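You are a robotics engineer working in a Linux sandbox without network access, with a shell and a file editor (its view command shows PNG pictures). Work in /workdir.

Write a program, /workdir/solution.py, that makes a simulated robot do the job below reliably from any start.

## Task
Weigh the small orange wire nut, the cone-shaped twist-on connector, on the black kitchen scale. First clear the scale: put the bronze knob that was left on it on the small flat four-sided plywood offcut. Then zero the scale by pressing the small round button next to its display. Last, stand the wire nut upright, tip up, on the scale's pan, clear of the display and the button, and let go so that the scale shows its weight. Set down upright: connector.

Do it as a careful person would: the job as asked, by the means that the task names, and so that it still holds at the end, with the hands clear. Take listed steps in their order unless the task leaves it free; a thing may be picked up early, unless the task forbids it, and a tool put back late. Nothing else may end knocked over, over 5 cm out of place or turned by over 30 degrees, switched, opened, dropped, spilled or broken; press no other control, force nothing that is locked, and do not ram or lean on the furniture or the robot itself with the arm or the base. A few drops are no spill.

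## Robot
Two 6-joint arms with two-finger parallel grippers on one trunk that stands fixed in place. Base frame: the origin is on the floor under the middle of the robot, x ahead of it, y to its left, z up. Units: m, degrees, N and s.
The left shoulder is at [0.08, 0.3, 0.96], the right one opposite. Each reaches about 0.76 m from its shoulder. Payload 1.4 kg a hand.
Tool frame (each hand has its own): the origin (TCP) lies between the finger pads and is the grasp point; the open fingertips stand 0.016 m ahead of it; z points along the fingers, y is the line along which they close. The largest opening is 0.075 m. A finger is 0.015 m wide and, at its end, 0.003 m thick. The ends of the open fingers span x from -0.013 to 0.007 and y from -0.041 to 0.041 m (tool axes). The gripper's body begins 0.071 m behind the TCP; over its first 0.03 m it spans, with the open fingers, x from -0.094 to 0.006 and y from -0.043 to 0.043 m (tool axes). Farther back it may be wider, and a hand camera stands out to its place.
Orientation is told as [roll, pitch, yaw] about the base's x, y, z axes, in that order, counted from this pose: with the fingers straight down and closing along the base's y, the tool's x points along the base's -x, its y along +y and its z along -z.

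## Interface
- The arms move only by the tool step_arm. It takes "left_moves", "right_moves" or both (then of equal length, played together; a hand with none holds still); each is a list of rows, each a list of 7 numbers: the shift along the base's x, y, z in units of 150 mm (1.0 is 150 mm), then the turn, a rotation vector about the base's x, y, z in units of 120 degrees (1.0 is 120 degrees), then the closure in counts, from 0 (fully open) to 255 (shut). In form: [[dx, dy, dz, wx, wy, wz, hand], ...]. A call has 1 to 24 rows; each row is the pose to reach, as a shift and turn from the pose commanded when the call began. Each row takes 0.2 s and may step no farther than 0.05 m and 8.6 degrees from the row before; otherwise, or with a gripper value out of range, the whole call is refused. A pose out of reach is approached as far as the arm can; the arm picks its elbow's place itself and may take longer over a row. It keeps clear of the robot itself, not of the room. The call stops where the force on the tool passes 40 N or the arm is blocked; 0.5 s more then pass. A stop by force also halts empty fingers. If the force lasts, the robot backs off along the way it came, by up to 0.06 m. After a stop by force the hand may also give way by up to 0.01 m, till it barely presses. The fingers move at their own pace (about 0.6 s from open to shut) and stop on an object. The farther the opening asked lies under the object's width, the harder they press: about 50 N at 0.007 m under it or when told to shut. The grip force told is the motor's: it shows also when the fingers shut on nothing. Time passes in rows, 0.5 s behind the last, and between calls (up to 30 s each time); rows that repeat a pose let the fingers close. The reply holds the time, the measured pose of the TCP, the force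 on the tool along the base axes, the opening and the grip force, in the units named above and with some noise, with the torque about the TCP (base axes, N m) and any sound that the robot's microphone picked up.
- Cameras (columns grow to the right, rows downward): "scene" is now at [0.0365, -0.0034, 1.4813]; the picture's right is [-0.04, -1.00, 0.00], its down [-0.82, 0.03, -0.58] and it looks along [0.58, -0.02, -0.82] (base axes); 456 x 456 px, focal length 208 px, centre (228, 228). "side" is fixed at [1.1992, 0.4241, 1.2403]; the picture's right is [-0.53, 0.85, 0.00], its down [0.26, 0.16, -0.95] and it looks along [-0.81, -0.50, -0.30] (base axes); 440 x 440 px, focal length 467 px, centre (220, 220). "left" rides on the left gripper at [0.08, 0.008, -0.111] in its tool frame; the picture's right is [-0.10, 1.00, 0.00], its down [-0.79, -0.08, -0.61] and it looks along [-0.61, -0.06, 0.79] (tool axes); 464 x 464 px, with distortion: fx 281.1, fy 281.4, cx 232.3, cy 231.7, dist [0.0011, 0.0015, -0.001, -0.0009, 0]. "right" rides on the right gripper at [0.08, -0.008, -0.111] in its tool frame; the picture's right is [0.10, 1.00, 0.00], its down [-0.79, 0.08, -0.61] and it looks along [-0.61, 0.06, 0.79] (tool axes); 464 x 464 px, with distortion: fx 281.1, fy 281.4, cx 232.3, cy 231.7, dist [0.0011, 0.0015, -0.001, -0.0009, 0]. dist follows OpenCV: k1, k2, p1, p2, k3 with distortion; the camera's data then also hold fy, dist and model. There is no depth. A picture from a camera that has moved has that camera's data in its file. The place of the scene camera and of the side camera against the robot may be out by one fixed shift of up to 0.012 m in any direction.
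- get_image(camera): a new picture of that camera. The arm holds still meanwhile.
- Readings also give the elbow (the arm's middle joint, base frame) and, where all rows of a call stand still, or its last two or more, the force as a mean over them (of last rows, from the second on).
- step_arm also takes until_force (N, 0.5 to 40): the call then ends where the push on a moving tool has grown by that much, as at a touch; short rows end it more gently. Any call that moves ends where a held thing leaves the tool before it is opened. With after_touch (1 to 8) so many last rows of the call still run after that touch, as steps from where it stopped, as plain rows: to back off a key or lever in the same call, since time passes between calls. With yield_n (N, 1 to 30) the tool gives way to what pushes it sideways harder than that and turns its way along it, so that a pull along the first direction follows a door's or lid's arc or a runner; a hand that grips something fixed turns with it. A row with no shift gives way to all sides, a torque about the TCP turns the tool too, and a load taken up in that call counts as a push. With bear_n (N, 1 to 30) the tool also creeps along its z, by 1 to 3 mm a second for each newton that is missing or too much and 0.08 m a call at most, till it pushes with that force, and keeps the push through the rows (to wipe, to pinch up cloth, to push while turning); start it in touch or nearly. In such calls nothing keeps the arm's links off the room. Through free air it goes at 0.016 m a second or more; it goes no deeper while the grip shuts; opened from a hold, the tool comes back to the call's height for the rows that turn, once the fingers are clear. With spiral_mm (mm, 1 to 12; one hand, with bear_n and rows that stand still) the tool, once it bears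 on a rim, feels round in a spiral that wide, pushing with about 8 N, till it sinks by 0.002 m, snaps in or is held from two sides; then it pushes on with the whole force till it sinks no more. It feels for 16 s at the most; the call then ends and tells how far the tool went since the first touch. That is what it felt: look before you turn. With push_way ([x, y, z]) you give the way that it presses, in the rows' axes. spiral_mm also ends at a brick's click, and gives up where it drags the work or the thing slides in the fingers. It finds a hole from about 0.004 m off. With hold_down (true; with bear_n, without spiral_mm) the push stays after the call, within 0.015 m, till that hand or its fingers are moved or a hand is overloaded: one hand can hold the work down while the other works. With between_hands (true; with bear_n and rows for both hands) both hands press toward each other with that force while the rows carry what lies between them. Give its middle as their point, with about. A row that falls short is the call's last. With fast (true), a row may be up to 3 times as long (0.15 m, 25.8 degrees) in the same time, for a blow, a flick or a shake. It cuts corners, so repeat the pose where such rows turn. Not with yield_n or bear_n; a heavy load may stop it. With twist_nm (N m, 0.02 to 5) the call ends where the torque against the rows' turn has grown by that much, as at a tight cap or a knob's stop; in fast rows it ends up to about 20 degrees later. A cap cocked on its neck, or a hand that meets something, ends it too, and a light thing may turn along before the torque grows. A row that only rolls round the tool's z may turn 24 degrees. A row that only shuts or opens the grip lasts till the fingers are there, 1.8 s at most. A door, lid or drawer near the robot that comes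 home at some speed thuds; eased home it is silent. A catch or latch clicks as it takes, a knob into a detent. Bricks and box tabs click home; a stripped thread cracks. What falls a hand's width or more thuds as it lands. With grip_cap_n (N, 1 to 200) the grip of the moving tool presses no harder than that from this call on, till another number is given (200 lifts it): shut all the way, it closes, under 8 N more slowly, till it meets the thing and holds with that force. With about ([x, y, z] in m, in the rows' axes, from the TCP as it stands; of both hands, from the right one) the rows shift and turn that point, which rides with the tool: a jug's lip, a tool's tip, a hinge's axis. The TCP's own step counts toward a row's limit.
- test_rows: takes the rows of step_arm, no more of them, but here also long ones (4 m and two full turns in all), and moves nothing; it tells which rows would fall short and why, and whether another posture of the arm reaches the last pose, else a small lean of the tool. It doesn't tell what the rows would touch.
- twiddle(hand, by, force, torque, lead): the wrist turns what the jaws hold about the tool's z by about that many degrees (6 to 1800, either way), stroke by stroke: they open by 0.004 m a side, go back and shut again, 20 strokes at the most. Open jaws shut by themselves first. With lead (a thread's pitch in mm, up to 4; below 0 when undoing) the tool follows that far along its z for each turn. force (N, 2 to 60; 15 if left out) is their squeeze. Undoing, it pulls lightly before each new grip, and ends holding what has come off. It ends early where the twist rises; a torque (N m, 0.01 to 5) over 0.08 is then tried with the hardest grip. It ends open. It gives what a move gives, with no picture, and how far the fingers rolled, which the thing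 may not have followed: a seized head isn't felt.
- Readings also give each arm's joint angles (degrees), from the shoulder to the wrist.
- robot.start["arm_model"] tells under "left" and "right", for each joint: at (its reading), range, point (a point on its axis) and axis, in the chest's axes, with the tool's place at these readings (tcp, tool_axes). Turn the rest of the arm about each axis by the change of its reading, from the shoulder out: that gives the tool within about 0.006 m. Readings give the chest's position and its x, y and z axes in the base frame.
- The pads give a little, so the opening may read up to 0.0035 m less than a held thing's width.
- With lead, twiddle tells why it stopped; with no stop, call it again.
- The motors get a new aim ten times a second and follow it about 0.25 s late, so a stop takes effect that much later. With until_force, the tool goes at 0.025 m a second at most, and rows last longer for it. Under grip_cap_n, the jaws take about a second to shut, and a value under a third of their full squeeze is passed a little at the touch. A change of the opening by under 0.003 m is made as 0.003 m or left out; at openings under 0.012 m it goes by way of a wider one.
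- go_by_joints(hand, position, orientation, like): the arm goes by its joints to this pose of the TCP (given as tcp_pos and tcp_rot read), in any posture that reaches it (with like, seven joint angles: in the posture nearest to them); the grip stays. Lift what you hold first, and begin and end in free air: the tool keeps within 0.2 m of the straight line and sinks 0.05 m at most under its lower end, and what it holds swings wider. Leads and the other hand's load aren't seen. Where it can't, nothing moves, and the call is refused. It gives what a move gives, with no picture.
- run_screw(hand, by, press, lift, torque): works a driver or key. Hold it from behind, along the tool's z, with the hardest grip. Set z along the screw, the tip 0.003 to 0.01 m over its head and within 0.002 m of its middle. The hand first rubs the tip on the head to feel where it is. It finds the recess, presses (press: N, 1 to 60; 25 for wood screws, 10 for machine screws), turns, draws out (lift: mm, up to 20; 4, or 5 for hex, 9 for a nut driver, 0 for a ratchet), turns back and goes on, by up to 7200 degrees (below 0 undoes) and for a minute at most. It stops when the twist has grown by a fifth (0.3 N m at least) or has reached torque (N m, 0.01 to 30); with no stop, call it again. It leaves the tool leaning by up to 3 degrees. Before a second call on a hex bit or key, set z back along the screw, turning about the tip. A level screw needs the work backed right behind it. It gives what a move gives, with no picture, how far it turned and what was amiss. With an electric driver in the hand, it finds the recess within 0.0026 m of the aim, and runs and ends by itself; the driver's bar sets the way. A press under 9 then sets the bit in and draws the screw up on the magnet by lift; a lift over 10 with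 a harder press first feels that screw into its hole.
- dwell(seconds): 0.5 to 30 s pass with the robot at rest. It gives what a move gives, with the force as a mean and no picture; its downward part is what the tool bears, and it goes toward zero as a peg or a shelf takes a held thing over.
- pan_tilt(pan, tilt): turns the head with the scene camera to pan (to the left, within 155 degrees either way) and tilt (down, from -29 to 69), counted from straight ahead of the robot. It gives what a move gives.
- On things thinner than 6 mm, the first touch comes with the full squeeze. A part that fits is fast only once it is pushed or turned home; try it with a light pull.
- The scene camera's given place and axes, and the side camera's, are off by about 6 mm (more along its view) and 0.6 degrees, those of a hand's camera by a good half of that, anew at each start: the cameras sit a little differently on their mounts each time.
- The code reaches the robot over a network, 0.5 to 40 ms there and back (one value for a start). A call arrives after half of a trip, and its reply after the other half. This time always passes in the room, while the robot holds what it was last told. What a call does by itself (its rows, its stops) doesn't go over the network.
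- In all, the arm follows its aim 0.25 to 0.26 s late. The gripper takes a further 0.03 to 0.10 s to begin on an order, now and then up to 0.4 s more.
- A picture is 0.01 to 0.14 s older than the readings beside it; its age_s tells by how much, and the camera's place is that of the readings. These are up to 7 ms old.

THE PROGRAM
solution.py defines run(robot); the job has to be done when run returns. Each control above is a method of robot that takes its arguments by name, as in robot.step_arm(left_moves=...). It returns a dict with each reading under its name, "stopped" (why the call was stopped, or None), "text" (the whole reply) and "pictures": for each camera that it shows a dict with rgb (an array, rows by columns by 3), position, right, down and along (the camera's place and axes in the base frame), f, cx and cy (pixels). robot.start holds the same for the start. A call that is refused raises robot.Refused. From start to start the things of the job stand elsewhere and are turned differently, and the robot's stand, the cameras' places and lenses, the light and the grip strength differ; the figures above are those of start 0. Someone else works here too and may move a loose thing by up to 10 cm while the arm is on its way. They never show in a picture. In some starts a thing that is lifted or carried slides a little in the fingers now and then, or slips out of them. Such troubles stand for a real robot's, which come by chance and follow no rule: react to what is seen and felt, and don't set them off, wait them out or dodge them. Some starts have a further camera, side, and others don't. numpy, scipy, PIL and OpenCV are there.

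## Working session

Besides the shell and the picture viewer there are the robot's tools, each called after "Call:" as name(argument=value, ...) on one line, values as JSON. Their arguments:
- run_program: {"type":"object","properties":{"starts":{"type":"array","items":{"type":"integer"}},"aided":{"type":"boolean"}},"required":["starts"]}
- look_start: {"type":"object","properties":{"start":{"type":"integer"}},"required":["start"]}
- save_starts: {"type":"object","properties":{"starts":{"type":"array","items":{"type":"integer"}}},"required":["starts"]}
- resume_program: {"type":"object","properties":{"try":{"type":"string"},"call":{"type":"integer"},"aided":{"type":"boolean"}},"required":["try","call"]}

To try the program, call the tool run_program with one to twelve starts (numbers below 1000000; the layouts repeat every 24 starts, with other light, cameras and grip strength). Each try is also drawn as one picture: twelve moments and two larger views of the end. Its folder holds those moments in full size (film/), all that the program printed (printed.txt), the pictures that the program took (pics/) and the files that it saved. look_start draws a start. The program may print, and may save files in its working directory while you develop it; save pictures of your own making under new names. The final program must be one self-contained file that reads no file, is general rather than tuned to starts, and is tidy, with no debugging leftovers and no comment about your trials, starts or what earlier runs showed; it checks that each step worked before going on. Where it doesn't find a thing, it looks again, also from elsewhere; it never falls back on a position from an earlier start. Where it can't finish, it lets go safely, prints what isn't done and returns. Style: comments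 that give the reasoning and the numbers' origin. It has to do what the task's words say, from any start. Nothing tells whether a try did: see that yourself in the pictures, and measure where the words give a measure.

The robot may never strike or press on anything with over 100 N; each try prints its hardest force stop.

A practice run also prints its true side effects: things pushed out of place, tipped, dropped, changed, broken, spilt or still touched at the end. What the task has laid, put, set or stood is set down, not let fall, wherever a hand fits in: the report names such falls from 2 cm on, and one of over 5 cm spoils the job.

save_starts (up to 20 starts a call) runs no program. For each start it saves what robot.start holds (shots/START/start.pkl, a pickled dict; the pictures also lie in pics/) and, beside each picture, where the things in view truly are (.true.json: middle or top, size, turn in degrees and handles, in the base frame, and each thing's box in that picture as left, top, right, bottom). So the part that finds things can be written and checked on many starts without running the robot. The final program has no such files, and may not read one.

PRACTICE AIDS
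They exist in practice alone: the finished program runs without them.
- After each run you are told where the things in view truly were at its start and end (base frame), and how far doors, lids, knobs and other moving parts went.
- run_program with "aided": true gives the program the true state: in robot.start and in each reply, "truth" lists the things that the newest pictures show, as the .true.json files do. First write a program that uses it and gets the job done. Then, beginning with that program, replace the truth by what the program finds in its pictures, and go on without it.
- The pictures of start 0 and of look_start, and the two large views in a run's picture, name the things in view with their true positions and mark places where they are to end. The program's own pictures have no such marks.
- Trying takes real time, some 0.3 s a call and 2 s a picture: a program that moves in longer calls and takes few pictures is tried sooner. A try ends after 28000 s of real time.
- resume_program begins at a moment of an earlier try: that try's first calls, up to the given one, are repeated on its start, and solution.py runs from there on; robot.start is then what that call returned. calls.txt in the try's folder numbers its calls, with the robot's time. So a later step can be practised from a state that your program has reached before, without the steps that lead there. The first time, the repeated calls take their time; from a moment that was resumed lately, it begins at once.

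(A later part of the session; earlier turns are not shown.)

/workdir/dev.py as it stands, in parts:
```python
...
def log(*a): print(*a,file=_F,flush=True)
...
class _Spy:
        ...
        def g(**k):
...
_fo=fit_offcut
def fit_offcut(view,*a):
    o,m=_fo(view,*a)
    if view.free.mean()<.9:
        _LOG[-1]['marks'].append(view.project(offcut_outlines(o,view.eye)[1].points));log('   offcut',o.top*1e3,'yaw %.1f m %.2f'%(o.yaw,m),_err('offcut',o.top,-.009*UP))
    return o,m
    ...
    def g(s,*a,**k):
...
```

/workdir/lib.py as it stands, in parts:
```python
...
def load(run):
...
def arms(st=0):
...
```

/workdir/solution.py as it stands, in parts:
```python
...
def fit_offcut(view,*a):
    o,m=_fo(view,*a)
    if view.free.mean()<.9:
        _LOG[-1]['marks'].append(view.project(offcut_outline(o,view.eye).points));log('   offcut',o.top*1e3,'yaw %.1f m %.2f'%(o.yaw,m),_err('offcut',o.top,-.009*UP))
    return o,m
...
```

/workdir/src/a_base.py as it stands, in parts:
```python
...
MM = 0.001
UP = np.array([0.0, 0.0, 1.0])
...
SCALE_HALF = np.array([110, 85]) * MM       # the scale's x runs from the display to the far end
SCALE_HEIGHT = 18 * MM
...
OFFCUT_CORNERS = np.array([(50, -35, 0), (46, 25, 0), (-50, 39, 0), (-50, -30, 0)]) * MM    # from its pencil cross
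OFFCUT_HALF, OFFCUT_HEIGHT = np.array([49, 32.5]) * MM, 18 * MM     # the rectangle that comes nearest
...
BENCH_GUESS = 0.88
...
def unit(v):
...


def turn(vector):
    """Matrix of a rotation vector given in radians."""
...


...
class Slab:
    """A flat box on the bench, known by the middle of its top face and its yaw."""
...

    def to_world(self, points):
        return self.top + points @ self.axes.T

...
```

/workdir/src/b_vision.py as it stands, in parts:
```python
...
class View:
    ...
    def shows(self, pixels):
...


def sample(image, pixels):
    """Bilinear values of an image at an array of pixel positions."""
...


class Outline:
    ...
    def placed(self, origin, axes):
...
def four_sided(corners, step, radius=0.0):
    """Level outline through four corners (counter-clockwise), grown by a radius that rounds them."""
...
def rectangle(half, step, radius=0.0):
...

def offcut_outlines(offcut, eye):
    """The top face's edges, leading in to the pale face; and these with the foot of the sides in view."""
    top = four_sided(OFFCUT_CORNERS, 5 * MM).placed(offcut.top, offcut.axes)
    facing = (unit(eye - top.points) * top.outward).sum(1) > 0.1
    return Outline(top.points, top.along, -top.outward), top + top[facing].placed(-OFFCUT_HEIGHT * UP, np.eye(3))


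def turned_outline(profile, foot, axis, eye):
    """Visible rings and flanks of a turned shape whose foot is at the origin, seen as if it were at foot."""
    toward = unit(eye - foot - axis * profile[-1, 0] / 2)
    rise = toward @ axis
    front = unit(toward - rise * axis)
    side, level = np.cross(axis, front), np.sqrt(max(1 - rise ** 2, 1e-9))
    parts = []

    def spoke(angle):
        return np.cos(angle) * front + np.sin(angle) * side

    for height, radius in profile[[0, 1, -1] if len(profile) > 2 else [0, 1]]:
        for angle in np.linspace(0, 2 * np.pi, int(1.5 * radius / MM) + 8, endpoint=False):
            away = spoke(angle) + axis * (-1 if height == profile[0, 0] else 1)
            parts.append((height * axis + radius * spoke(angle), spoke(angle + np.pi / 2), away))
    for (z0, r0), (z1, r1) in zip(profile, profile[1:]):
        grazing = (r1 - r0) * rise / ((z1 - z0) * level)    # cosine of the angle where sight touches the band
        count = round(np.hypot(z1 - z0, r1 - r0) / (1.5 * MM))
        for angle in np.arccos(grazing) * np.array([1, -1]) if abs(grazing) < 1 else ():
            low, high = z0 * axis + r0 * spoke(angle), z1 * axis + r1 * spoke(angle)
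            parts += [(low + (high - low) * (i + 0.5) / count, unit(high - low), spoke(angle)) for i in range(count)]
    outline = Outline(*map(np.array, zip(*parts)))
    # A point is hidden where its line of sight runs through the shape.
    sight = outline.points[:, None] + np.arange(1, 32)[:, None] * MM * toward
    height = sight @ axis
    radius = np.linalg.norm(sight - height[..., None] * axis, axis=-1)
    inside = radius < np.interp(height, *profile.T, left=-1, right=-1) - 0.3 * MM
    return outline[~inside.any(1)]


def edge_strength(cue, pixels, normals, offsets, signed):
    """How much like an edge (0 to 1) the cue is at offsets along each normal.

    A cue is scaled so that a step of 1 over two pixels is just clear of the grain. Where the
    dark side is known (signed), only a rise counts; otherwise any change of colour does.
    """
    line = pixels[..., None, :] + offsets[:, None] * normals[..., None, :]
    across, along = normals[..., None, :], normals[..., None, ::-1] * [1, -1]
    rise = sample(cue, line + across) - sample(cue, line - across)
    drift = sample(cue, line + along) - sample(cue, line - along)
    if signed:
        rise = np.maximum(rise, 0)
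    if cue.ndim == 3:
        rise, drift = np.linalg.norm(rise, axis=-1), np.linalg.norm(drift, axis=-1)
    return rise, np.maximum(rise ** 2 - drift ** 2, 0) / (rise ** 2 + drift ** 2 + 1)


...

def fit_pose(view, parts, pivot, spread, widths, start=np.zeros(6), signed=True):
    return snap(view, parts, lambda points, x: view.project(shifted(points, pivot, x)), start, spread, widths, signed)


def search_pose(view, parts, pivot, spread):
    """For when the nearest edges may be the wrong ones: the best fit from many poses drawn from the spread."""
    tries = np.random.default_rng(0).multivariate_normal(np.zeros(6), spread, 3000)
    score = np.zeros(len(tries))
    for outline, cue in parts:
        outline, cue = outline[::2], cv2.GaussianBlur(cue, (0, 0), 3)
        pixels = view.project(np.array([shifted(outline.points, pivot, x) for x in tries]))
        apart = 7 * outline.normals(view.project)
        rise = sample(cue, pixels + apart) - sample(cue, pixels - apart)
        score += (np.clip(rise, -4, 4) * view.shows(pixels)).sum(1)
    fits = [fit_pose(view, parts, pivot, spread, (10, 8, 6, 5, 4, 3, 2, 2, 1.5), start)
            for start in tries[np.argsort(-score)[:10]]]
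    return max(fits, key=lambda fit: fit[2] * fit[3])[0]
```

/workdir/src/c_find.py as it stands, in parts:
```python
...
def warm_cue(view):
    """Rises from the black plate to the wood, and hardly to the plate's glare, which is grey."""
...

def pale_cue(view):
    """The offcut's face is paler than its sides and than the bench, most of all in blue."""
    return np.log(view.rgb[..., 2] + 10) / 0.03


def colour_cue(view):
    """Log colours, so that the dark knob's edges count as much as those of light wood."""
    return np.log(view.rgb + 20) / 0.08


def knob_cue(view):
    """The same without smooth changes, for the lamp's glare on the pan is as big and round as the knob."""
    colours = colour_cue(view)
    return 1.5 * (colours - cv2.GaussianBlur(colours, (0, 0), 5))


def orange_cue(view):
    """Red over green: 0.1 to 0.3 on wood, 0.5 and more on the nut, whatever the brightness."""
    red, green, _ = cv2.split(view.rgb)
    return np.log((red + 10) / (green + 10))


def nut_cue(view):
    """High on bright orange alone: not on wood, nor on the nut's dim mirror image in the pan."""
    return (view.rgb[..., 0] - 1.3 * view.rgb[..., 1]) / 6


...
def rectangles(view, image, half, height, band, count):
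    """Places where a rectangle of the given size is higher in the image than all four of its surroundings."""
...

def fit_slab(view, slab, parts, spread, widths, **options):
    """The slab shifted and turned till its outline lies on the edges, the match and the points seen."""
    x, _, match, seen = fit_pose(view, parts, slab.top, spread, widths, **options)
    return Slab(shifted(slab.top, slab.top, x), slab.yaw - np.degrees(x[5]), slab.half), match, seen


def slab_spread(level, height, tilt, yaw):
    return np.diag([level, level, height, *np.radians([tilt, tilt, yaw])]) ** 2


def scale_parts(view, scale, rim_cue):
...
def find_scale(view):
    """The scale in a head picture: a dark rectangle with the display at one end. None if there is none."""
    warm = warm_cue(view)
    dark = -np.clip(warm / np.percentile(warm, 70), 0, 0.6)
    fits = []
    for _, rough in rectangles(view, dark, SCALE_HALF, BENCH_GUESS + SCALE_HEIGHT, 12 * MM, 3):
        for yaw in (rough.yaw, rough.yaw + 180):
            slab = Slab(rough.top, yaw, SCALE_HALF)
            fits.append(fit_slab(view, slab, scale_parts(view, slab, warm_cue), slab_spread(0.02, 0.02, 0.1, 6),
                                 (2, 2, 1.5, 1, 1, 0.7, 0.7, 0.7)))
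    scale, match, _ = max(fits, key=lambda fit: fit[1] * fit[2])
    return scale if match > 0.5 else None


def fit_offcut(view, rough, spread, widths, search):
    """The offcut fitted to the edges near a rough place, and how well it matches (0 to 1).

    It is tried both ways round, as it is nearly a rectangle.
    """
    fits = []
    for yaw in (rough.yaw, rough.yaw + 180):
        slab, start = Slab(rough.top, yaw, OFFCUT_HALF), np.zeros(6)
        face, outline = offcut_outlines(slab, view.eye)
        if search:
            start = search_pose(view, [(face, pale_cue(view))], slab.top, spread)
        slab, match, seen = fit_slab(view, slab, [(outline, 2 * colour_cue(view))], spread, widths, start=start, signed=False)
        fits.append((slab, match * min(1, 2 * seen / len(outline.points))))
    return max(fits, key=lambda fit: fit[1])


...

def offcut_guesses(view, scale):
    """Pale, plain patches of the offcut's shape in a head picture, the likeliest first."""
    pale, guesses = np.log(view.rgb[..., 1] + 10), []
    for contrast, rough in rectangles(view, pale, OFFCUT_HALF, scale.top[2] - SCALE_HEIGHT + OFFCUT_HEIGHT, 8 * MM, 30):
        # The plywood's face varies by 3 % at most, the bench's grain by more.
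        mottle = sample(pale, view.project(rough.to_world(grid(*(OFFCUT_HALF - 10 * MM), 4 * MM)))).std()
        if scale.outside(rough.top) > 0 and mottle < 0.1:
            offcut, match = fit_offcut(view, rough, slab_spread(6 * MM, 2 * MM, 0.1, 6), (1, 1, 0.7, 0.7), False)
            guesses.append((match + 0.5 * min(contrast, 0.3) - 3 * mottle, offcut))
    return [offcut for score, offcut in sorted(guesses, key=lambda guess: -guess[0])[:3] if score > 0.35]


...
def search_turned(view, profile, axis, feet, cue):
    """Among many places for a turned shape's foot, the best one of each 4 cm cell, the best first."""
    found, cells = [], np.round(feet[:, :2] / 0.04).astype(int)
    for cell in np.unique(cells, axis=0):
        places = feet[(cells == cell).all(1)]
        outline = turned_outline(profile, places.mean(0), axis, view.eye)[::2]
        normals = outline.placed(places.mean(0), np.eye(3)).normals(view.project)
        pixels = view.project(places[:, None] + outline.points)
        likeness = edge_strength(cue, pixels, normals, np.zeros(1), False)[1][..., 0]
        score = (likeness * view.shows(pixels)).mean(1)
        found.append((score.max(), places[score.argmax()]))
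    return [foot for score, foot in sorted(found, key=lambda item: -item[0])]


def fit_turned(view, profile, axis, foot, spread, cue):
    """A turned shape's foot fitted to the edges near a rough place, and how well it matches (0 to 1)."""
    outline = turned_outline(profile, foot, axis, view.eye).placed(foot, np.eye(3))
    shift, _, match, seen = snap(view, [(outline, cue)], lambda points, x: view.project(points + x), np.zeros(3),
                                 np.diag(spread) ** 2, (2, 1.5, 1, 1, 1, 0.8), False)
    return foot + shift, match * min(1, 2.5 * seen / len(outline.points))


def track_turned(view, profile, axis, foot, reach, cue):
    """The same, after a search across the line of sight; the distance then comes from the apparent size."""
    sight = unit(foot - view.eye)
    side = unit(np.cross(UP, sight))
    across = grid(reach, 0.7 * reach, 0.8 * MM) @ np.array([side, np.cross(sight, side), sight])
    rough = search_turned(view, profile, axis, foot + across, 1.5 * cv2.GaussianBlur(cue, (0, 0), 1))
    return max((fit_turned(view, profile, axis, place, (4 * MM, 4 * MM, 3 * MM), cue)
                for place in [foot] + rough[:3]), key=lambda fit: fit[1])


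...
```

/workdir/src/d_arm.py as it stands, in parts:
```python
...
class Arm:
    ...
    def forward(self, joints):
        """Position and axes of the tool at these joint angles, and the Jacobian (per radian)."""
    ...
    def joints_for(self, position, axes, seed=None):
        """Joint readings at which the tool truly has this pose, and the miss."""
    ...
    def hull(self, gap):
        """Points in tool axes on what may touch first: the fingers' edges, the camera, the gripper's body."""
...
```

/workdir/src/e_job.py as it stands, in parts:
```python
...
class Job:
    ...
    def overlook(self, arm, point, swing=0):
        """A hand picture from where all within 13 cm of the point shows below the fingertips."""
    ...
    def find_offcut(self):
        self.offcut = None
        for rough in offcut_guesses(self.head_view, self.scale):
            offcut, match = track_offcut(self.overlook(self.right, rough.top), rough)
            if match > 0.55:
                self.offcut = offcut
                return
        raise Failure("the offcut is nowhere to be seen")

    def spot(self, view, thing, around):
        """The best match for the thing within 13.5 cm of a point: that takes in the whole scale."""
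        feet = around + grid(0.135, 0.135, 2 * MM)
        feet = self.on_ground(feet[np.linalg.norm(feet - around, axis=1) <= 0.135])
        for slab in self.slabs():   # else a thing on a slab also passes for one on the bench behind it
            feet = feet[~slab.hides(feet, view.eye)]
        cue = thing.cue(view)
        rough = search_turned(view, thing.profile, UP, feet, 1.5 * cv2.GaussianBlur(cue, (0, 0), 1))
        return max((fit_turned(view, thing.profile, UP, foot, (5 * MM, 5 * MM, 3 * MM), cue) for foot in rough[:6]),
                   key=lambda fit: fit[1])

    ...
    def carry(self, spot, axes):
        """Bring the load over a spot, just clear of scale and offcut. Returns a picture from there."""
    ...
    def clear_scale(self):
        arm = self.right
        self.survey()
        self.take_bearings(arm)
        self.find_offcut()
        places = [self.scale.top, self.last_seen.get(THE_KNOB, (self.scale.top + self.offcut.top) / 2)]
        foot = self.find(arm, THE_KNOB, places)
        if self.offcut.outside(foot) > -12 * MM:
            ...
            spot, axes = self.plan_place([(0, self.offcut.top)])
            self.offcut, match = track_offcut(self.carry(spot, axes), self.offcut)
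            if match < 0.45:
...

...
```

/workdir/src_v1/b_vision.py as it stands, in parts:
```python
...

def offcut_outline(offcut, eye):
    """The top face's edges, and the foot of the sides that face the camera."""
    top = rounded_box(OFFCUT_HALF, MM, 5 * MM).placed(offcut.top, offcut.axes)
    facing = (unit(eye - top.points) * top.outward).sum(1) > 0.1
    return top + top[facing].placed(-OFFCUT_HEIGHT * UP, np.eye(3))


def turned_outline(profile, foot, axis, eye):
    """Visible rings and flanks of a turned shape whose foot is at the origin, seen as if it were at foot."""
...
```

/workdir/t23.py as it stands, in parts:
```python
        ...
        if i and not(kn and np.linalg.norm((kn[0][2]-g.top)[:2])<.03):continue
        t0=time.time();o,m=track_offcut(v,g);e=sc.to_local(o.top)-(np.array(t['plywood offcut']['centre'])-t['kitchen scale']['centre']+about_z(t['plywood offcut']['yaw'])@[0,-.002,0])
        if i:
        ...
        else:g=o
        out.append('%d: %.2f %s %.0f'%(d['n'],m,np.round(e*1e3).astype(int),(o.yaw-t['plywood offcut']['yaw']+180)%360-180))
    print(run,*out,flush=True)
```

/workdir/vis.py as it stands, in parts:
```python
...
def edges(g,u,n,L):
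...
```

View /workdir/v/m.png

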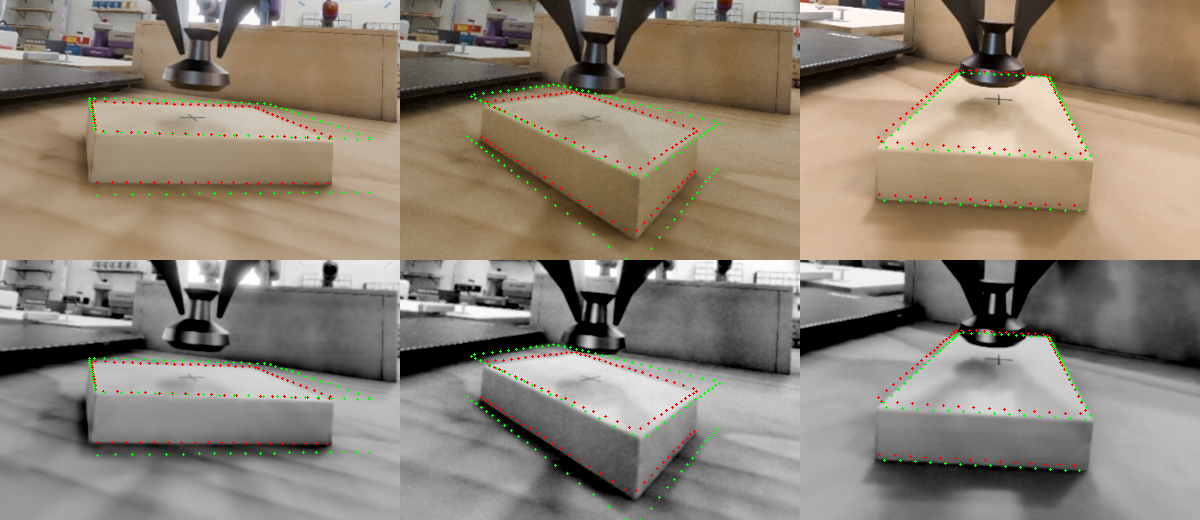

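```bash
cd /workdir && python - <<'E'
def sub(f,a,b):
    s=open(f).read();assert s.count(a)==1,(f,a,s.count(a));open(f,'w').write(s.replace(a,b))
def between(f,a,b,new):
    s=open(f).read();i=s.index(a);j=s.index(b,i) if b else len(s);open(f,'w').write(s[:i]+new+s[j:])
f='src/b_vision.py'
between(f,'def offcut_outlines','def turned_outline','''def offcut_outline(offcut, eye):
    """The top face's edges, and the foot of the sides that face the camera."""
    top = four_sided(OFFCUT_CORNERS, 5 * MM).placed(offcut.top, offcut.axes)
    facing = (unit(eye - top.points) * top.outward).sum(1) > 0.1
    return top + top[facing].placed(-OFFCUT_HEIGHT * UP, np.eye(3))


''')
between(f,'def edge_strength',None,'''def contrast(cue, pixels, apart):
    """The cue's change across pixels. A plain cue is known to rise outward; of colours, any change counts."""
    change = sample(cue, pixels + apart) - sample(cue, pixels - apart)
    return change if cue.ndim == 2 else np.linalg.norm(change, axis=-1)


def edge_strength(cue, pixels, normals):
    """The rise along each normal, and how much like an edge (0 to 1) that is.

    A cue is scaled so that a rise of 1 over two pixels is just clear of the grain.
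    """
    rise, drift = np.maximum(contrast(cue, pixels, normals), 0), contrast(cue, pixels, normals[..., ::-1] * [1, -1])
    return rise, np.maximum(rise ** 2 - drift ** 2, 0) / (rise ** 2 + drift ** 2 + 1)


def shifted(points, pivot, x):
    """Where points seem to be, if the camera is shifted by x[:3] and turned by x[3:] about the pivot."""
    return pivot + (points - pivot - x[:3]) @ turn(x[3:])


def snap(view, parts, pivot, spread, widths, x=np.zeros(6)):
    """Fit the shift and turn x that lays outlines on the picture's edges.

    parts is a list of (outline, cue), and x has a Gaussian prior around zero with the covariance
    spread. Each outline point is drawn to the edges within the next of the widths (pixels), so
    the fit tightens step by step. Returns x, its covariance, the share of visible points that
    ended on an edge, and the number of visible points.
    """
    prior = np.linalg.inv(spread)

    def project(points, change=0.0):
        return view.project(shifted(points, pivot, x + change))

    for width in widths:
        offsets = np.linspace(-2.5, 2.5, 21) * width
        information, pull, found, seen = prior.copy(), -prior @ x, 0.0, 0
        for outline, cue in parts:
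            outline = outline[view.shows(project(outline.points))]
            if not len(outline.points):
                continue
            pixels, normals = project(outline.points), outline.normals(project)
            rise, likeness = edge_strength(cue, pixels[:, None] + offsets[:, None] * normals[:, None], normals[:, None])
            weight = likeness * rise ** 2 * np.exp(-0.5 * (offsets / width) ** 2) + 1e-9
            gap = weight @ offsets / weight.sum(1)
            trust = (weight * likeness).sum(1) / weight.sum(1) / (1 + (gap / width) ** 2) ** 2
            slope = np.array([((project(outline.points, change) - pixels) * normals).sum(1)
                              for change in np.eye(6) * 1e-5]).T / 1e-5
            # Neighbouring points err together, so each counts as good to 1.5 pixels at best.
            weighted = slope.T * trust / max(1.5, width) ** 2
            information += weighted @ slope
            pull += weighted @ gap
            found, seen = found + trust.sum(), seen + len(trust)
        x = x + np.linalg.solve(information, pull)
    return x, np.linalg.inv(information), found / max(seen, 1), seen


def search(view, parts, pivot, spread):
    """For when the nearest edges may be the wrong ones: the best x, begun from many drawn from the spread."""
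    tries = np.random.default_rng(0).multivariate_normal(np.zeros(6), spread, 3000)
    score = np.zeros(len(tries))
    for outline, cue in parts:
        outline, cue = outline[::2], cv2.GaussianBlur(cue, (0, 0), 3)
        pixels = view.project(np.array([shifted(outline.points, pivot, x) for x in tries]))
        score += (np.clip(contrast(cue, pixels, 7 * outline.normals(view.project)), -4, 4) * view.shows(pixels)).sum(1)
    fits = [snap(view, parts, pivot, spread, (10, 8, 6, 5, 4, 3, 2, 2, 1.5)[skip:], start)
            for start in [np.zeros(6), *tries[np.argsort(-score)[:8]]] for skip in (0, 4)]
    return max(fits, key=lambda fit: fit[2] * fit[3])[0]


''')
f='src/c_find.py'
between(f,'def pale_cue','def orange_cue','''def colour_cue(view):
    """Log colours, so that dark things' edges count as much as those of light wood.

    Smooth changes are taken out: shadows, and the lamp's glare, which is as big and round as the knob.
    """
    colours = np.log(view.rgb + 20) / 0.053
    return colours - cv2.GaussianBlur(colours, (0, 0), 5)


''')
sub(f,'''    """High on bright orange alone: not on wood, nor on the nut's dim mirror image in the pan."""
    return (view.rgb[..., 0] - 1.3 * view.rgb[..., 1]) / 6''','''    """Low on bright orange alone: not on wood, nor on the nut's dim mirror image in the pan."""
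    return (1.3 * view.rgb[..., 1] - view.rgb[..., 0]) / 6''')
between(f,'def fit_slab','def slab_spread','''def fit_slab(view, slab, parts, spread, widths, start=np.zeros(6)):
    """The slab shifted and turned till its outline lies on the edges, the match and the points seen."""
    x, _, match, seen = snap(view, parts, slab.top, spread, widths, start)
    return Slab(shifted(slab.top, slab.top, x), slab.yaw - np.degrees(x[5]), slab.half), match, seen


''')
sub(f,'def slab_spread(level, height, tilt, yaw):\n','def spread_of(level, height, tilt=0.01, yaw=0.01):\n    """Covariance of a shift and turn, from its standard deviations."""\n')
between(f,'def fit_offcut','def offcut_guesses','''def fit_offcut(view, rough, spread, widths, lost):
    """The offcut fitted to the edges near a rough place, and how well it matches (0 to 1).

    It is tried both ways round, as it is nearly a rectangle.
    """
    fits, cue = [], 1.5 * colour_cue(view)
    for yaw in (rough.yaw, rough.yaw + 180):
        slab = Slab(rough.top, yaw, OFFCUT_HALF)
        outline = offcut_outline(slab, view.eye)
        start = search(view, [(outline, cue)], slab.top, spread) if lost else np.zeros(6)
        slab, match, seen = fit_slab(view, slab, [(outline, cue)], spread, widths, start)
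        fits.append((slab, match * min(1, 2 * seen / len(outline.points))))
    return max(fits, key=lambda fit: fit[1])


def track_offcut(view, rough):
    """The same for a hand picture. Away from the scale, the hand's pose may be off by 2 cm and 3 degrees."""
    return fit_offcut(view, rough, spread_of(10 * MM, 6 * MM, 1.5, 4), (1.5, 1, 1, 1), True)


''')
s=open(f).read().replace('slab_spread(0.02, 0.02, 0.1, 6)','spread_of(0.02, 0.02, yaw=6)').replace('slab_spread(6 * MM, 2 * MM, 0.1, 6)','spread_of(6 * MM, 2 * MM, yaw=6)')
s=s.replace('for contrast, rough in rectangles','for paler, rough in rectangles').replace('min(contrast, 0.3)','min(paler, 0.3)')
s=s.replace('edge_strength(cue, pixels, normals, np.zeros(1), False)[1][..., 0]','edge_strength(cue, pixels, normals)[1]')
s=s.replace('''    shift, _, match, seen = snap(view, [(outline, cue)], lambda points, x: view.project(points + x), np.zeros(3),
                                 np.diag(spread) ** 2, (2, 1.5, 1, 1, 1, 0.8), False)
    return foot + shift, match''','''    x, _, match, seen = snap(view, [(outline, cue)], foot, spread_of(5 * MM, 3 * MM), (2, 1.5, 1, 1, 1, 0.8))
    return foot - x[:3], match''').replace('def fit_turned(view, profile, axis, foot, spread, cue)','def fit_turned(view, profile, axis, foot, cue)')
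s=s.replace('''    return max((fit_turned(view, profile, axis, place, (4 * MM, 4 * MM, 3 * MM), cue)
                for place in [foot] + rough[:3]), key=lambda fit: fit[1])''','''    return max((fit_turned(view, profile, axis, place, cue) for place in [foot] + rough[:3]), key=lambda fit: fit[1])''')
s=s.replace('search_pose(','search(').replace('fit_pose(','snap(').replace('warm = warm_cue(view)\n    dark','warm = warm_cue(view)\n    dark')
open(f,'w').write(s)
s=open('src/e_job.py').read().replace('knob_cue','colour_cue').replace('''        return max((fit_turned(view, thing.profile, UP, foot, (5 * MM, 5 * MM, 3 * MM), cue) for foot in rough[:6]),
                   key=lambda fit: fit[1])''','''        return max((fit_turned(view, thing.profile, UP, foot, cue) for foot in rough[:6]), key=lambda fit: fit[1])''');open('src/e_job.py','w').write(s)
sub('dev.py','offcut_outlines(o,view.eye)[1].points','offcut_outline(o,view.eye).points')
E
export OMP_NUM_THREADS=1; (python t23.py 0 >/tmp/a & python t23.py 1 > /tmp/b; wait; cat /tmp/a /tmp/b)
```

```text
011_start2 10: 0.84 [-2  5  0] 0 26: 0.76 [-3  1  0] -0
011_start5 10: 0.84 [-2 -2  0] -1 54: 0.68 [ 3 -4  5] -0
011_start7 10: 0.81 [-1 -4  0] -1 28: 0.61 [-3 -1  0] 0
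012_start10 10: 0.82 [-1 -3  2] 1 31: 0.84 [-5 -2 -1] 2
012_start12 10: 0.88 [-2 -7  1] -0
012_start16 10: 0.86 [ 0 -3  0] -1 25: 0.72 [-4 -1  1] -1
012_start18 10: 0.88 [-1 -2 -1] 0 33: 0.78 [-2  0  1] 0
012_start20 10: 0.82 [-3 -6  0] -1 32: 0.77 [-3 -1 -1] -0
013_start36 10: 0.87 [-3 -5  1] 0 40: 0.77 [-1  0 -1] 1
013_start41 10: 0.82 [14  0 -5] 0 52: 0.60 [0 1 0] -1
013_start46 10: 0.87 [-4 -4  1] -0 27: 0.73 [-6  0  1] -0
011_start3 10: 0.82 [-4 -7  2] -1 25: 0.61 [-4 -2  1] -0
011_start6 10: 0.78 [-3 -5  2] -0 29: 0.72 [-4  0  0] -0
011_start8 10: 0.81 [-1 -2 -1] 1 38: 0.52 [-3 21 10] 177
012_start11 10: 0.84 [ 2 -3 -1] 0 47: 0.70 [-4 -1  1] -0
012_start13 10: 0.84 [-1 -3  1] -1 52: 0.76 [-2 -1  0] -0
012_start15 10: 0.83 [-2 -3  0] 0 25: 0.62 [-2  0  0] 0
012_start17 10: 0.76 [-3 -3  0] 1
012_start19 10: 0.85 [-2 -3  0] 0 56: 0.73 [-3 -1  1] 1
012_start9 10: 0.89 [-1 -2 -1] -0 26: 0.77 [-1  0 -1] 1
013_start38 10: 0.78 [-8  3  3] -0 28: 0.63 [-3  1  0] -0
013_start45 10: 0.82 [0 3 1] 0 49: 0.68 [-3 -1 -1] 1
013_start47 10: 0.87 [-7 -3  2] 0 31: 0.67 [-5 -1  0] 0
```

```bash
cd /workdir && python - <<'E'
def sub(f,a,b):
    s=open(f).read();assert s.count(a)==1,(f,a,s.count(a));open(f,'w').write(s.replace(a,b))
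def between(f,a,b,new):
    s=open(f).read();i=s.index(a);j=s.index(b,i) if b else len(s);open(f,'w').write(s[:i]+new+s[j:])
f='src/c_find.py'
between(f,'def fit_offcut','def offcut_guesses','''def fit_offcut(view, roughs, lost):
    """The best fit of the offcut near any of some rough places, and how well it matches (0 to 1).

    lost is for hand pictures: away from the scale, a hand may be off by 2 cm and 3 degrees.
    """
    fits, cue = [], 1.5 * colour_cue(view)
    spread = spread_of(10 * MM, 5 * MM, 1.5, 4) if lost else spread_of(6 * MM, 2 * MM, yaw=6)
    for rough in roughs:
        outline = offcut_outline(rough, view.eye)
        start = search(view, [(outline, cue)], rough.top, spread) if lost else np.zeros(6)
        offcut, match, seen = fit_slab(view, rough, [(outline, cue)], spread, (1.2, 1, 1, 0.8), start)
        fits.append((offcut, match * min(1, 2 * seen / len(outline.points))))
    return max(fits, key=lambda fit: fit[1])


''')
sub(f,'fit_offcut(view, rough, spread_of(6 * MM, 2 * MM, yaw=6), (1, 1, 0.7, 0.7), False)','fit_offcut(view, rough.both_ways(), lost=False)')
between(f,'    fits = []\n    for _, rough in rectangles(view, dark','    scale, match, _ = max','''    fits = [fit_slab(view, slab, scale_parts(view, slab, warm_cue), spread_of(0.02, 0.02, yaw=6), (2, 2, 1.5, 1, 1, 0.7, 0.7, 0.7))
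            for _, rough in rectangles(view, dark, SCALE_HALF, BENCH_GUESS + SCALE_HEIGHT, 12 * MM, 3)
            for slab in rough.both_ways()]
''')
sub('src/a_base.py','''    def to_world(self''','''    def both_ways(self):
        return self, Slab(self.top, self.yaw + 180, self.half)

    def to_world(self''')
sub('src/e_job.py','track_offcut(self.overlook(self.right, rough.top), rough)','fit_offcut(self.overlook(self.right, rough.top), rough.both_ways(), lost=True)')
sub('src/e_job.py','track_offcut(self.carry(spot, axes), self.offcut)','fit_offcut(self.carry(spot, axes), [self.offcut], lost=True)')
sub('dev.py','''def fit_offcut(view,*a):
    o,m=_fo(view,*a)''','''def fit_offcut(view,*a,**k):
    o,m=_fo(view,*a,**k)''')
sub('t23.py','o,m=track_offcut(v,g);','o,m=fit_offcut(v,[g] if i else g.both_ways(),True);fm=[fit_offcut(v,[Slab(g.top+s,g.yaw,OFFCUT_HALF)],True)[1] for s in([[.06,0,0],[0,.06,0]] if i else [[0,-.1,0],[-.08,0,0]])];')
sub('t23.py',"out.append('%d: %.2f %s %.0f'%(d['n'],m,","out.append('%d: %.2f (false %.2f) %s %.0f'%(d['n'],m,max(fm),")
E
export OMP_NUM_THREADS=1; (python t23.py 0 >/tmp/a & python t23.py 1 > /tmp/b; wait; cat /tmp/a /tmp/b)
```

```text
011_start2 10: 0.83 (false 0.39) [-2  5  0] 0 26: 0.76 (false 0.39) [-3  1  0] -0
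011_start5 10: 0.84 (false 0.29) [-2 -2  0] -1 54: 0.68 (false 0.47) [ 3 -4  5] -1
011_start7 10: 0.80 (false 0.30) [-1 -4  0] -1 28: 0.60 (false 0.45) [-3 -1  0] 0
012_start10 10: 0.82 (false 0.36) [ 0 -3  2] 1 31: 0.84 (false 0.75) [-5 -2 -1] 2
012_start12 10: 0.87 (false 0.37) [-2 -7  1] -0
012_start16 10: 0.85 (false 0.25) [ 0 -3  0] -1 25: 0.71 (false 0.39) [-4 -1  1] -1
012_start18 10: 0.86 (false 0.35) [-1 -2 -1] 0 33: 0.77 (false 0.45) [-2  0  1] 0
012_start20 10: 0.80 (false 0.49) [-3 -6  0] -1 32: 0.76 (false 0.67) [-3 -1 -1] -0
013_start36 10: 0.85 (false 0.40) [-3 -5  1] 0 40: 0.76 (false 0.54) [-1  0 -1] 1
013_start41 10: 0.80 (false 0.23) [14 -1 -4] 0 52: 0.57 (false 0.54) [0 1 0] -1
013_start46 10: 0.86 (false 0.41) [-4 -4  1] -0 27: 0.73 (false 0.42) [-6  0  1] -0
011_start3 10: 0.80 (false 0.38) [-4 -7  2] -1 25: 0.60 (false 0.36) [-4 -2  1] -0
011_start6 10: 0.77 (false 0.21) [-2 -5  2] -0 29: 0.72 (false 0.32) [-4  0  0] -0
011_start8 10: 0.81 (false 0.26) [-2 -2  0] 1 38: 0.51 (false 0.49) [-5  2 -1] -1
012_start11 10: 0.83 (false 0.21) [ 2 -3 -1] 0 47: 0.70 (false 0.35) [-5 -1  1] -0
012_start13 10: 0.83 (false 0.51) [-1 -3  1] -1 52: 0.75 (false 0.54) [-2 -1  0] -0
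012_start15 10: 0.81 (false 0.23) [-2 -3  0] 0 25: 0.62 (false 0.57) [-2  0  0] 0
012_start17 10: 0.75 (false 0.25) [-3 -3  0] 1
012_start19 10: 0.83 (false 0.42) [-2 -3  0] 0 56: 0.72 (false 0.47) [-3 -1  1] 1
012_start9 10: 0.88 (false 0.43) [-1 -2 -1] -0 26: 0.73 (false 0.43) [-1  0 -1] 1
013_start38 10: 0.78 (false 0.41) [-8  3  3] -0 28: 0.65 (false 0.34) [-3  1  1] 0
013_start45 10: 0.81 (false 0.44) [0 3 1] 0 49: 0.66 (false 0.33) [-3 -1 -1] 1
013_start47 10: 0.85 (false 0.47) [-7 -3  2] 0 31: 0.66 (false 0.48) [-5 -1  0] 0
```

```bash
cd /workdir && sed -n '/== weigh/,$p' runs/013_start41/dev.txt | sed 's/  */ /g;s/corr.*\] m/m/' | grep -v "^== survey\|^== weigh" | cut -c1-120 | head -75
```

```text
look 200 l tcp [ 569. 110. 1024.6] m 0.69 n 162 gap 0.0
look 202 l tcp [ 628.6 312.2 1007.2] m 0.65 n 40 gap 0.0
 spot nut [802.2 324.1 882.6] m 0.55 ERR [-0.9 6.4 1.5]
== plan left (array([-5.6, -0.2, 29.2]), 'pitch 68 beta 40', 0.034)
== pick 
 TRUTH 204 nut [764. 391. 892.] tilt 0 yaw -121.0
reach 204 l [781.5 323.4 949.9] err [-2 2 -6] elbow 44 Fz -0.1 gap 34.0
look 205 l tcp [779.8 325.5 943.7] m 0.02 n 1 gap 34.0
 track nut [802.1 320.1 885.8] m 0.09 ERR [ 29. -74.6 4.7]
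look 212 l tcp [ 568.6 109.8 1022. ] m 0.68 n 166 gap 34.0
look 214 l tcp [ 627.4 378.9 1005.1] m 0.00 n 0 gap 34.0
 spot nut [768.1 404.3 881.7] m 0.66 ERR [-5.2 9.5 0.6]
== plan left (array([-5.2, -0.8, 29.8]), 'pitch 62 beta 30', 0.034)
== pick 
reach 216 l [747.9 401.3 949.6] err [-1 -1 -5] elbow 48 Fz -1.5 gap 34.0
look 217 l tcp [746.4 400.4 944.1] m 0.00 n 0 gap 34.0
 track nut [768.1 400.8 881.8] m 0.54 ERR [-5.3 6. 0.7]
reach 218 l [758.1 399.3 923.6] err [1 1 2] elbow 44 Fz 0.1 gap 34.0
look 219 l tcp [759.3 400. 925.4] m 0.00 n 0 gap 34.0
 track nut [768.4 400.1 882. ] m 0.52 ERR [-4.9 5.4 0.9]
reach 222 l [763.1 399.4 911.8] err [2 1 2] [3 0 2] [-2 0 -5] elbow 43 Fz 0.5 gap 34.0
look 223 l tcp [761.4 399.1 906.6] m 0.00 n 0 gap 34.0
 track nut [766.9 399.9 883.5] m 0.58 ERR [-6.4 5.1 2.4]
reach 226 l [761.7 399.1 913.3] err [ 0 0 -6] [-2 2 1] [2 0 7] elbow 43 Fz 1.5 gap 34.0
look 227 l tcp [763.6 398.9 920.4] m 0.00 n 0 gap 34.0
 track nut [767.2 400. 882.3] m 0.53 ERR [-6.1 5.2 1.2]
reach 230 l [762. 399.2 912.1] err [ 0 1 -2] [-2 -1 -6] [0 2 2] elbow 43 Fz -2.2 gap 34.0
look 231 l tcp [762.2 401.6 914.5] m 0.00 n 0 gap 34.0
 track nut [767.5 402.3 882.8] m 0.59 ERR [-5.8 7.6 1.7]
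 TRUTH 232 nut [763. 398. 892.] tilt 0 yaw -125.0
== release 
look 240 l tcp [ 567.2 108.9 1023. ] m 0.68 n 166 gap 34.0
look 242 l tcp [ 626.4 384.9 1006.6] m 0.00 n 0 gap 34.0
 spot nut [765.9 412.9 881.6] m 0.68 ERR [-6.5 11.1 0.5]
== plan left (array([-5.2, -0.8, 29.8]), 'pitch 62 beta 30', 0.034)
== pick 
reach 244 l [745.6 409.6 949.4] err [ 0 3 -1] elbow 48 Fz -0.9 gap 34.0
look 245 l tcp [745.2 412.5 948.8] m 0.00 n 0 gap 34.0
 track nut [765.1 411.3 881.7] m 0.46 ERR [-7.3 9.6 0.6]
reach 246 l [755.1 409.7 923.5] err [0 1 0] elbow 46 Fz 1.0 gap 34.0
look 247 l tcp [755. 410.5 923.6] m 0.00 n 0 gap 34.0
 track nut [766.4 407.6 882. ] m 0.53 ERR [-6. 5.9 0.9]
reach 250 l [761.1 406.8 911.8] err [ 3 -1 4] [-1 2 -3] [1 0 3] elbow 43 Fz -0.4 gap 34.0
look 251 l tcp [762.1 407. 914.6] m 0.00 n 0 gap 34.0
 track nut [765.8 408. 883.4] m 0.59 ERR [-6.5 6.2 2.3]
 TRUTH 252 nut [754. 408. 892.] tilt 0 yaw -159.0
== release 
look 260 l tcp [ 568.4 109.1 1023.4] m 0.69 n 166 gap 34.0
look 262 l tcp [ 615.7 391.2 1004.1] m 0.00 n 0 gap 34.0
 spot nut [756.7 422.5 881.4] m 0.70 ERR [-6.7 10.7 0.3]
== plan left (array([-5. , -0.9, 30.2]), 'pitch 58 beta 0', 0.034)
== pick 
reach 264 l [736.7 419. 949.6] err [2 1 0] elbow 37 Fz 1.8 gap 34.0
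look 265 l tcp [738.6 419.7 949.9] m 0.00 n 0 gap 34.0
 track nut [757.2 423.9 881.6] m 0.74 ERR [-6.2 12.1 0.5]
reach 266 l [747.5 422.2 923.8] err [3 0 1] elbow 32 Fz -0.5 gap 34.0
look 267 l tcp [750.1 421.9 924.7] m 0.00 n 0 gap 34.0
 track nut [758. 423.7 881.8] m 0.74 ERR [-5.4 11.9 0.7]
reach 269 l [753. 422.8 912. ] err [2 0 4] [-1 1 0] elbow 31 Fz -0.5 gap 34.0
look 270 l tcp [752.4 423.4 912.3] m 0.00 n 0 gap 34.0
 track nut [756.4 423.4 883.3] m 0.68 ERR [-7. 11.6 2.2]
 TRUTH 271 nut [755. 409. 902.] tilt 1 yaw -157.0
== place left pitch 60 beta 0 [711.4 53.9 899.6]
== carry 
 TRUTH 272 nut [743. 408. 917.] tilt 0 yaw -157.0
 TRUTH 273 nut [749. 409. 937.] tilt 2 yaw -157.0
 TRUTH 274 nut [746. 408. 920.] tilt 1 yaw -158.0
reach 274 l [743.3 422.6 942.6] err [-3 -1 -7] [ 2 0 10] [ 0 -1 -5] elbow 35 Fz -2.0 gap 9.5
look 275 l tcp [743.1 421.9 937.2] m 0.00 n 0 gap 9.5
 track nut [747.4 422.3 910.2] m 0.70 ERR [-7.9 10.5 1.1]
 TRUTH 276 nut [710. 133. 920.] tilt 1 yaw 179.0
 TRUTH 277 nut [701. 49. 924.] tilt 2 yaw 172.0
reach 277 l [701.3 57.7 940.5] err [0 0 2] elbow 47 Fz -0.5 gap 9.5
look 278 l tcp [705.2 55.6 940.1] m 0.49 n 95 gap 9.5
 track nut [710.7 53.1 913.3] m 0.73 ERR [1. 0.3 0.1]
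```

```bash
cd /workdir && cat > t31.py <<'E'
from lib import *
l,r=arms(17)
J=pickle.load(open('runs/013_start41/joints.pkl','rb'));np.set_printoptions(precision=2)
for j in J:
    if 220<=j['n']<=233 or 268<=j['n']<=274:
        a=l;dp=(a.forward(j['q'])[0]-a.forward(j['q0'])[0])*1e3
        print(j['n'],len(j['path']),'daim',(j['path'][-1]-j['a0'])[:4],'dq',(j['q']-j['q0'])[:4],'aim-q',(j['path'][-1]-j['q'])[:5],'dp',np.round(dp).astype(int),'gap %.1f'%(j['gap']*1e3))
D=[]
for f in sorted(glob.glob('runs/01[123]*/joints.pkl')):
    for j in pickle.load(open(f,'rb')):
        if len(j['path'])==4 and np.allclose(j['path'],j['a0']) and j['gap']<.02:D.append((l.forward(j['q'])[0]-l.forward(j['q0'])[0])*1e3)
D=np.array(D);print(len(D),np.round(np.sort(D[:,2]),1))
E
python t31.py
```

```text
220 4 daim [ 0.06  2.58 -2.19 -1.03] dq [ 0.03  2.48 -1.92 -0.95] aim-q [ 0.22  0.26  0.6  -1.15  0.22] dp [  6   0 -12] gap 34.0
221 3 daim [ 0.03 -1.27  0.86 -0.07] dq [ 0.04  0.08 -0.11 -0.19] aim-q [ 0.21 -1.09  1.57 -1.04  0.22] dp [1 0 0] gap 34.0
222 3 daim [-0.01 -0.45  0.97  1.37] dq [ 0.01 -0.48  1.81 -0.18] aim-q [ 0.18 -1.06  0.72  0.51  0.15] dp [-4  0 -8] gap 34.0
224 3 daim [-0.01 -0.7   0.24 -0.8 ] dq [ 0.02 -0.05 -0.14  0.12] aim-q [ 0.15 -1.71  1.1  -0.42 -0.23] dp [0 0 1] gap 34.0
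225 3 daim [-0.35 -0.65  0.38 -0.2 ] dq [-0.26 -1.23  1.14 -0.35] aim-q [ 0.06 -1.13  0.34 -0.27 -0.09] dp [-2  3  7] gap 34.0
226 3 daim [ 0.34  2.35 -1.36  0.63] dq [ 0.3   0.48 -1.61  0.37] aim-q [ 0.11  0.74  0.59 -0.02  0.1 ] dp [ 3 -3  6] gap 34.0
228 4 daim [-0.35  0.29  0.76 -0.53] dq [-0.21  0.48  0.72 -0.38] aim-q [-0.04  0.55  0.63 -0.17 -0.14] dp [ -1   2 -10] gap 34.0
229 3 daim [ 0.34 -1.38  0.04  0.42] dq [ 0.19 -0.17  0.59  0.41] aim-q [ 0.12 -0.66  0.09 -0.15  0.26] dp [-2 -2 -4] gap 34.0
230 3 daim [-0.34 -0.02 -0.89 -0.43] dq [-0.18 -0.03 -0.89 -0.22] aim-q [-0.04 -0.64  0.09 -0.35 -0.02] dp [3 3 8] gap 34.0
232 4 daim [0. 0. 0. 0.] dq [-0.02  0.02 -0.12 -0.44] aim-q [-0.01 -0.66  0.21  0.09 -0.04] dp [1 0 2] gap 0.0
233 4 daim [0. 0. 0. 0.] dq [-0.01  0.   -0.02  0.02] aim-q [-0.   -0.66  0.23  0.07 -0.03] dp [0 0 0] gap 34.0
268 4 daim [-0.05  2.67 -2.4  -0.4 ] dq [ 0.01  2.06 -1.78 -0.68] aim-q [-0.27  0.57  0.28 -0.02 -0.34] dp [ 5  1 -9] gap 34.0
269 3 daim [-0.06 -1.28  0.53  0.43] dq [-0.1  -0.16  0.62  0.25] aim-q [-0.23 -0.54  0.2   0.16 -0.43] dp [-2  1 -4] gap 34.0
271 4 daim [0. 0. 0. 0.] dq [-0.16 -0.13 -1.09  0.92] aim-q [-0.07 -0.41  1.29 -0.76  0.04] dp [0 1 7] gap 9.5
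272 5 daim [-0.01 -5.28  3.69  1.44] dq [ 0.01 -5.32  6.05  0.27] aim-q [-0.1  -0.37 -1.07  0.4  -0.06] dp [-13  -2  16] gap 9.5
273 3 daim [-0.02  1.28 -1.46  0.19] dq [-0.    0.06 -2.58  0.31] aim-q [-0.11  0.84  0.04  0.29 -0.29] dp [ 5  1 18] gap 9.5
274 3 daim [-0.02  0.2   1.33 -0.62] dq [-0.02  0.68  1.06 -0.04] aim-q [-0.12  0.37  0.31 -0.29 -0.09] dp [ -2  -1 -16] gap 9.5
75 [-9.3 -8.6 -6.  -3.8 -3.6 -3.1 -2.9 -2.8 -2.8 -2.7 -2.6 -2.5 -2.2 -2.  -2.  -2.  -2.  -1.9 -1.5 -1.4 -1.3 -1.2 -1.  -0.9 -0.9 -0.8 -0.8 -0.7 -0.6 -0.6 -0.6 -0.5 -0.5 -0.4 -0.4 -0.2 -0.2 -0.1 -0.1
 -0.  -0.  -0.   0.   0.1  0.1  0.2  0.2  0.2  0.4  0.4  0.4  0.5  0.5  0.5  0.5  0.7  0.8  0.8  0.8  0.9  1.1  1.1  1.2  1.6  1.9  1.9  2.1  2.2  2.3  2.3  2.3  2.7  2.8  3.6  6.9]
```

```bash
cd /workdir && cat > t32.py <<'E'
from lib import *
arm,_=arms(17);foot=np.array([.794,.314,.88])
for pad in (6,10):
 print('pad',pad)
 for tilt in(0,20,30,40,45,50,55):
  row=[]
  for pitch in range(58,78,3):
    if tilt>pitch-10:continue
    roll=np.degrees(np.arcsin(np.sin(np.radians(tilt))/np.sin(np.radians(pitch))));axes=arm.facing(foot,pitch,roll)
    P=(arm.hull(.028)-[0,0,pad*MM])@axes.T;cam=-P[32:40,2].min();fing=-P[:32,2].min()
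    j=arm.rest
    for r in np.arange(.66,.76,.002):
        j,miss=arm.joints_for(np.array([.08+r,.3,.9])-axes[:,2]*pad*MM,axes,j)
        if miss>1e-4:break
    row.append('p%d cam%3.0f fin%3.0f r%.0f'%(pitch,cam*1e3,fing*1e3,r*1e3-2))
  print(tilt,' | '.join(row))
E
python t32.py
```

```text
pad 6
0 p58 cam 23 fin 11 r684 | p61 cam 31 fin 11 r694 | p64 cam 39 fin 11 r704 | p67 cam 48 fin 10 r714 | p70 cam 56 fin 10 r722 | p73 cam 64 fin 10 r730 | p76 cam 72 fin  9 r736
20 p58 cam 16 fin 17 r686 | p61 cam 25 fin 16 r696 | p64 cam 33 fin 16 r706 | p67 cam 42 fin 16 r714 | p70 cam 50 fin 15 r722 | p73 cam 58 fin 15 r730 | p76 cam 66 fin 15 r736
30 p58 cam  7 fin 19 r688 | p61 cam 16 fin 18 r698 | p64 cam 25 fin 18 r708 | p67 cam 34 fin 18 r716 | p70 cam 42 fin 17 r724 | p73 cam 50 fin 17 r730 | p76 cam 58 fin 17 r738
40 p58 cam -4 fin 20 r692 | p61 cam  4 fin 20 r702 | p64 cam 13 fin 20 r710 | p67 cam 22 fin 19 r718 | p70 cam 31 fin 19 r726 | p73 cam 39 fin 19 r732 | p76 cam 48 fin 18 r738
45 p58 cam-12 fin 21 r696 | p61 cam -3 fin 20 r704 | p64 cam  6 fin 20 r712 | p67 cam 15 fin 20 r720 | p70 cam 24 fin 20 r726 | p73 cam 33 fin 19 r734 | p76 cam 41 fin 19 r738
50 p61 cam-11 fin 21 r706 | p64 cam -1 fin 21 r714 | p67 cam  8 fin 21 r722 | p70 cam 16 fin 20 r728 | p73 cam 25 fin 20 r734 | p76 cam 34 fin 20 r740
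55 p67 cam -1 fin 21 r724 | p70 cam  8 fin 21 r730 | p73 cam 17 fin 20 r736 | p76 cam 26 fin 20 r740
pad 10
0 p58 cam 20 fin  9 r686 | p61 cam 29 fin  9 r698 | p64 cam 38 fin  9 r708 | p67 cam 46 fin  9 r716 | p70 cam 55 fin  9 r726 | p73 cam 63 fin  8 r734 | p76 cam 71 fin  8 r740
20 p58 cam 14 fin 14 r688 | p61 cam 23 fin 14 r698 | p64 cam 31 fin 14 r708 | p67 cam 40 fin 14 r718 | p70 cam 49 fin 14 r726 | p73 cam 57 fin 14 r734 | p76 cam 65 fin 14 r740
30 p58 cam  5 fin 16 r692 | p61 cam 14 fin 16 r702 | p64 cam 23 fin 16 r710 | p67 cam 32 fin 16 r720 | p70 cam 41 fin 16 r728 | p73 cam 49 fin 16 r734 | p76 cam 57 fin 16 r740
40 p58 cam -6 fin 18 r696 | p61 cam  2 fin 18 r704 | p64 cam 11 fin 18 r714 | p67 cam 20 fin 18 r722 | p70 cam 29 fin 18 r730 | p73 cam 38 fin 18 r736 | p76 cam 47 fin 17 r742
45 p58 cam-14 fin 18 r698 | p61 cam -4 fin 19 r708 | p64 cam  4 fin 19 r716 | p67 cam 13 fin 18 r724 | p70 cam 23 fin 18 r730 | p73 cam 32 fin 18 r736 | p76 cam 40 fin 18 r742
50 p61 cam-13 fin 19 r710 | p64 cam -3 fin 19 r718 | p67 cam  6 fin 19 r724 | p70 cam 15 fin 19 r732 | p73 cam 24 fin 19 r738 | p76 cam 33 fin 19 r744
55 p67 cam -2 fin 19 r726 | p70 cam  7 fin 19 r734 | p73 cam 16 fin 19 r738 | p76 cam 25 fin 19 r744
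```

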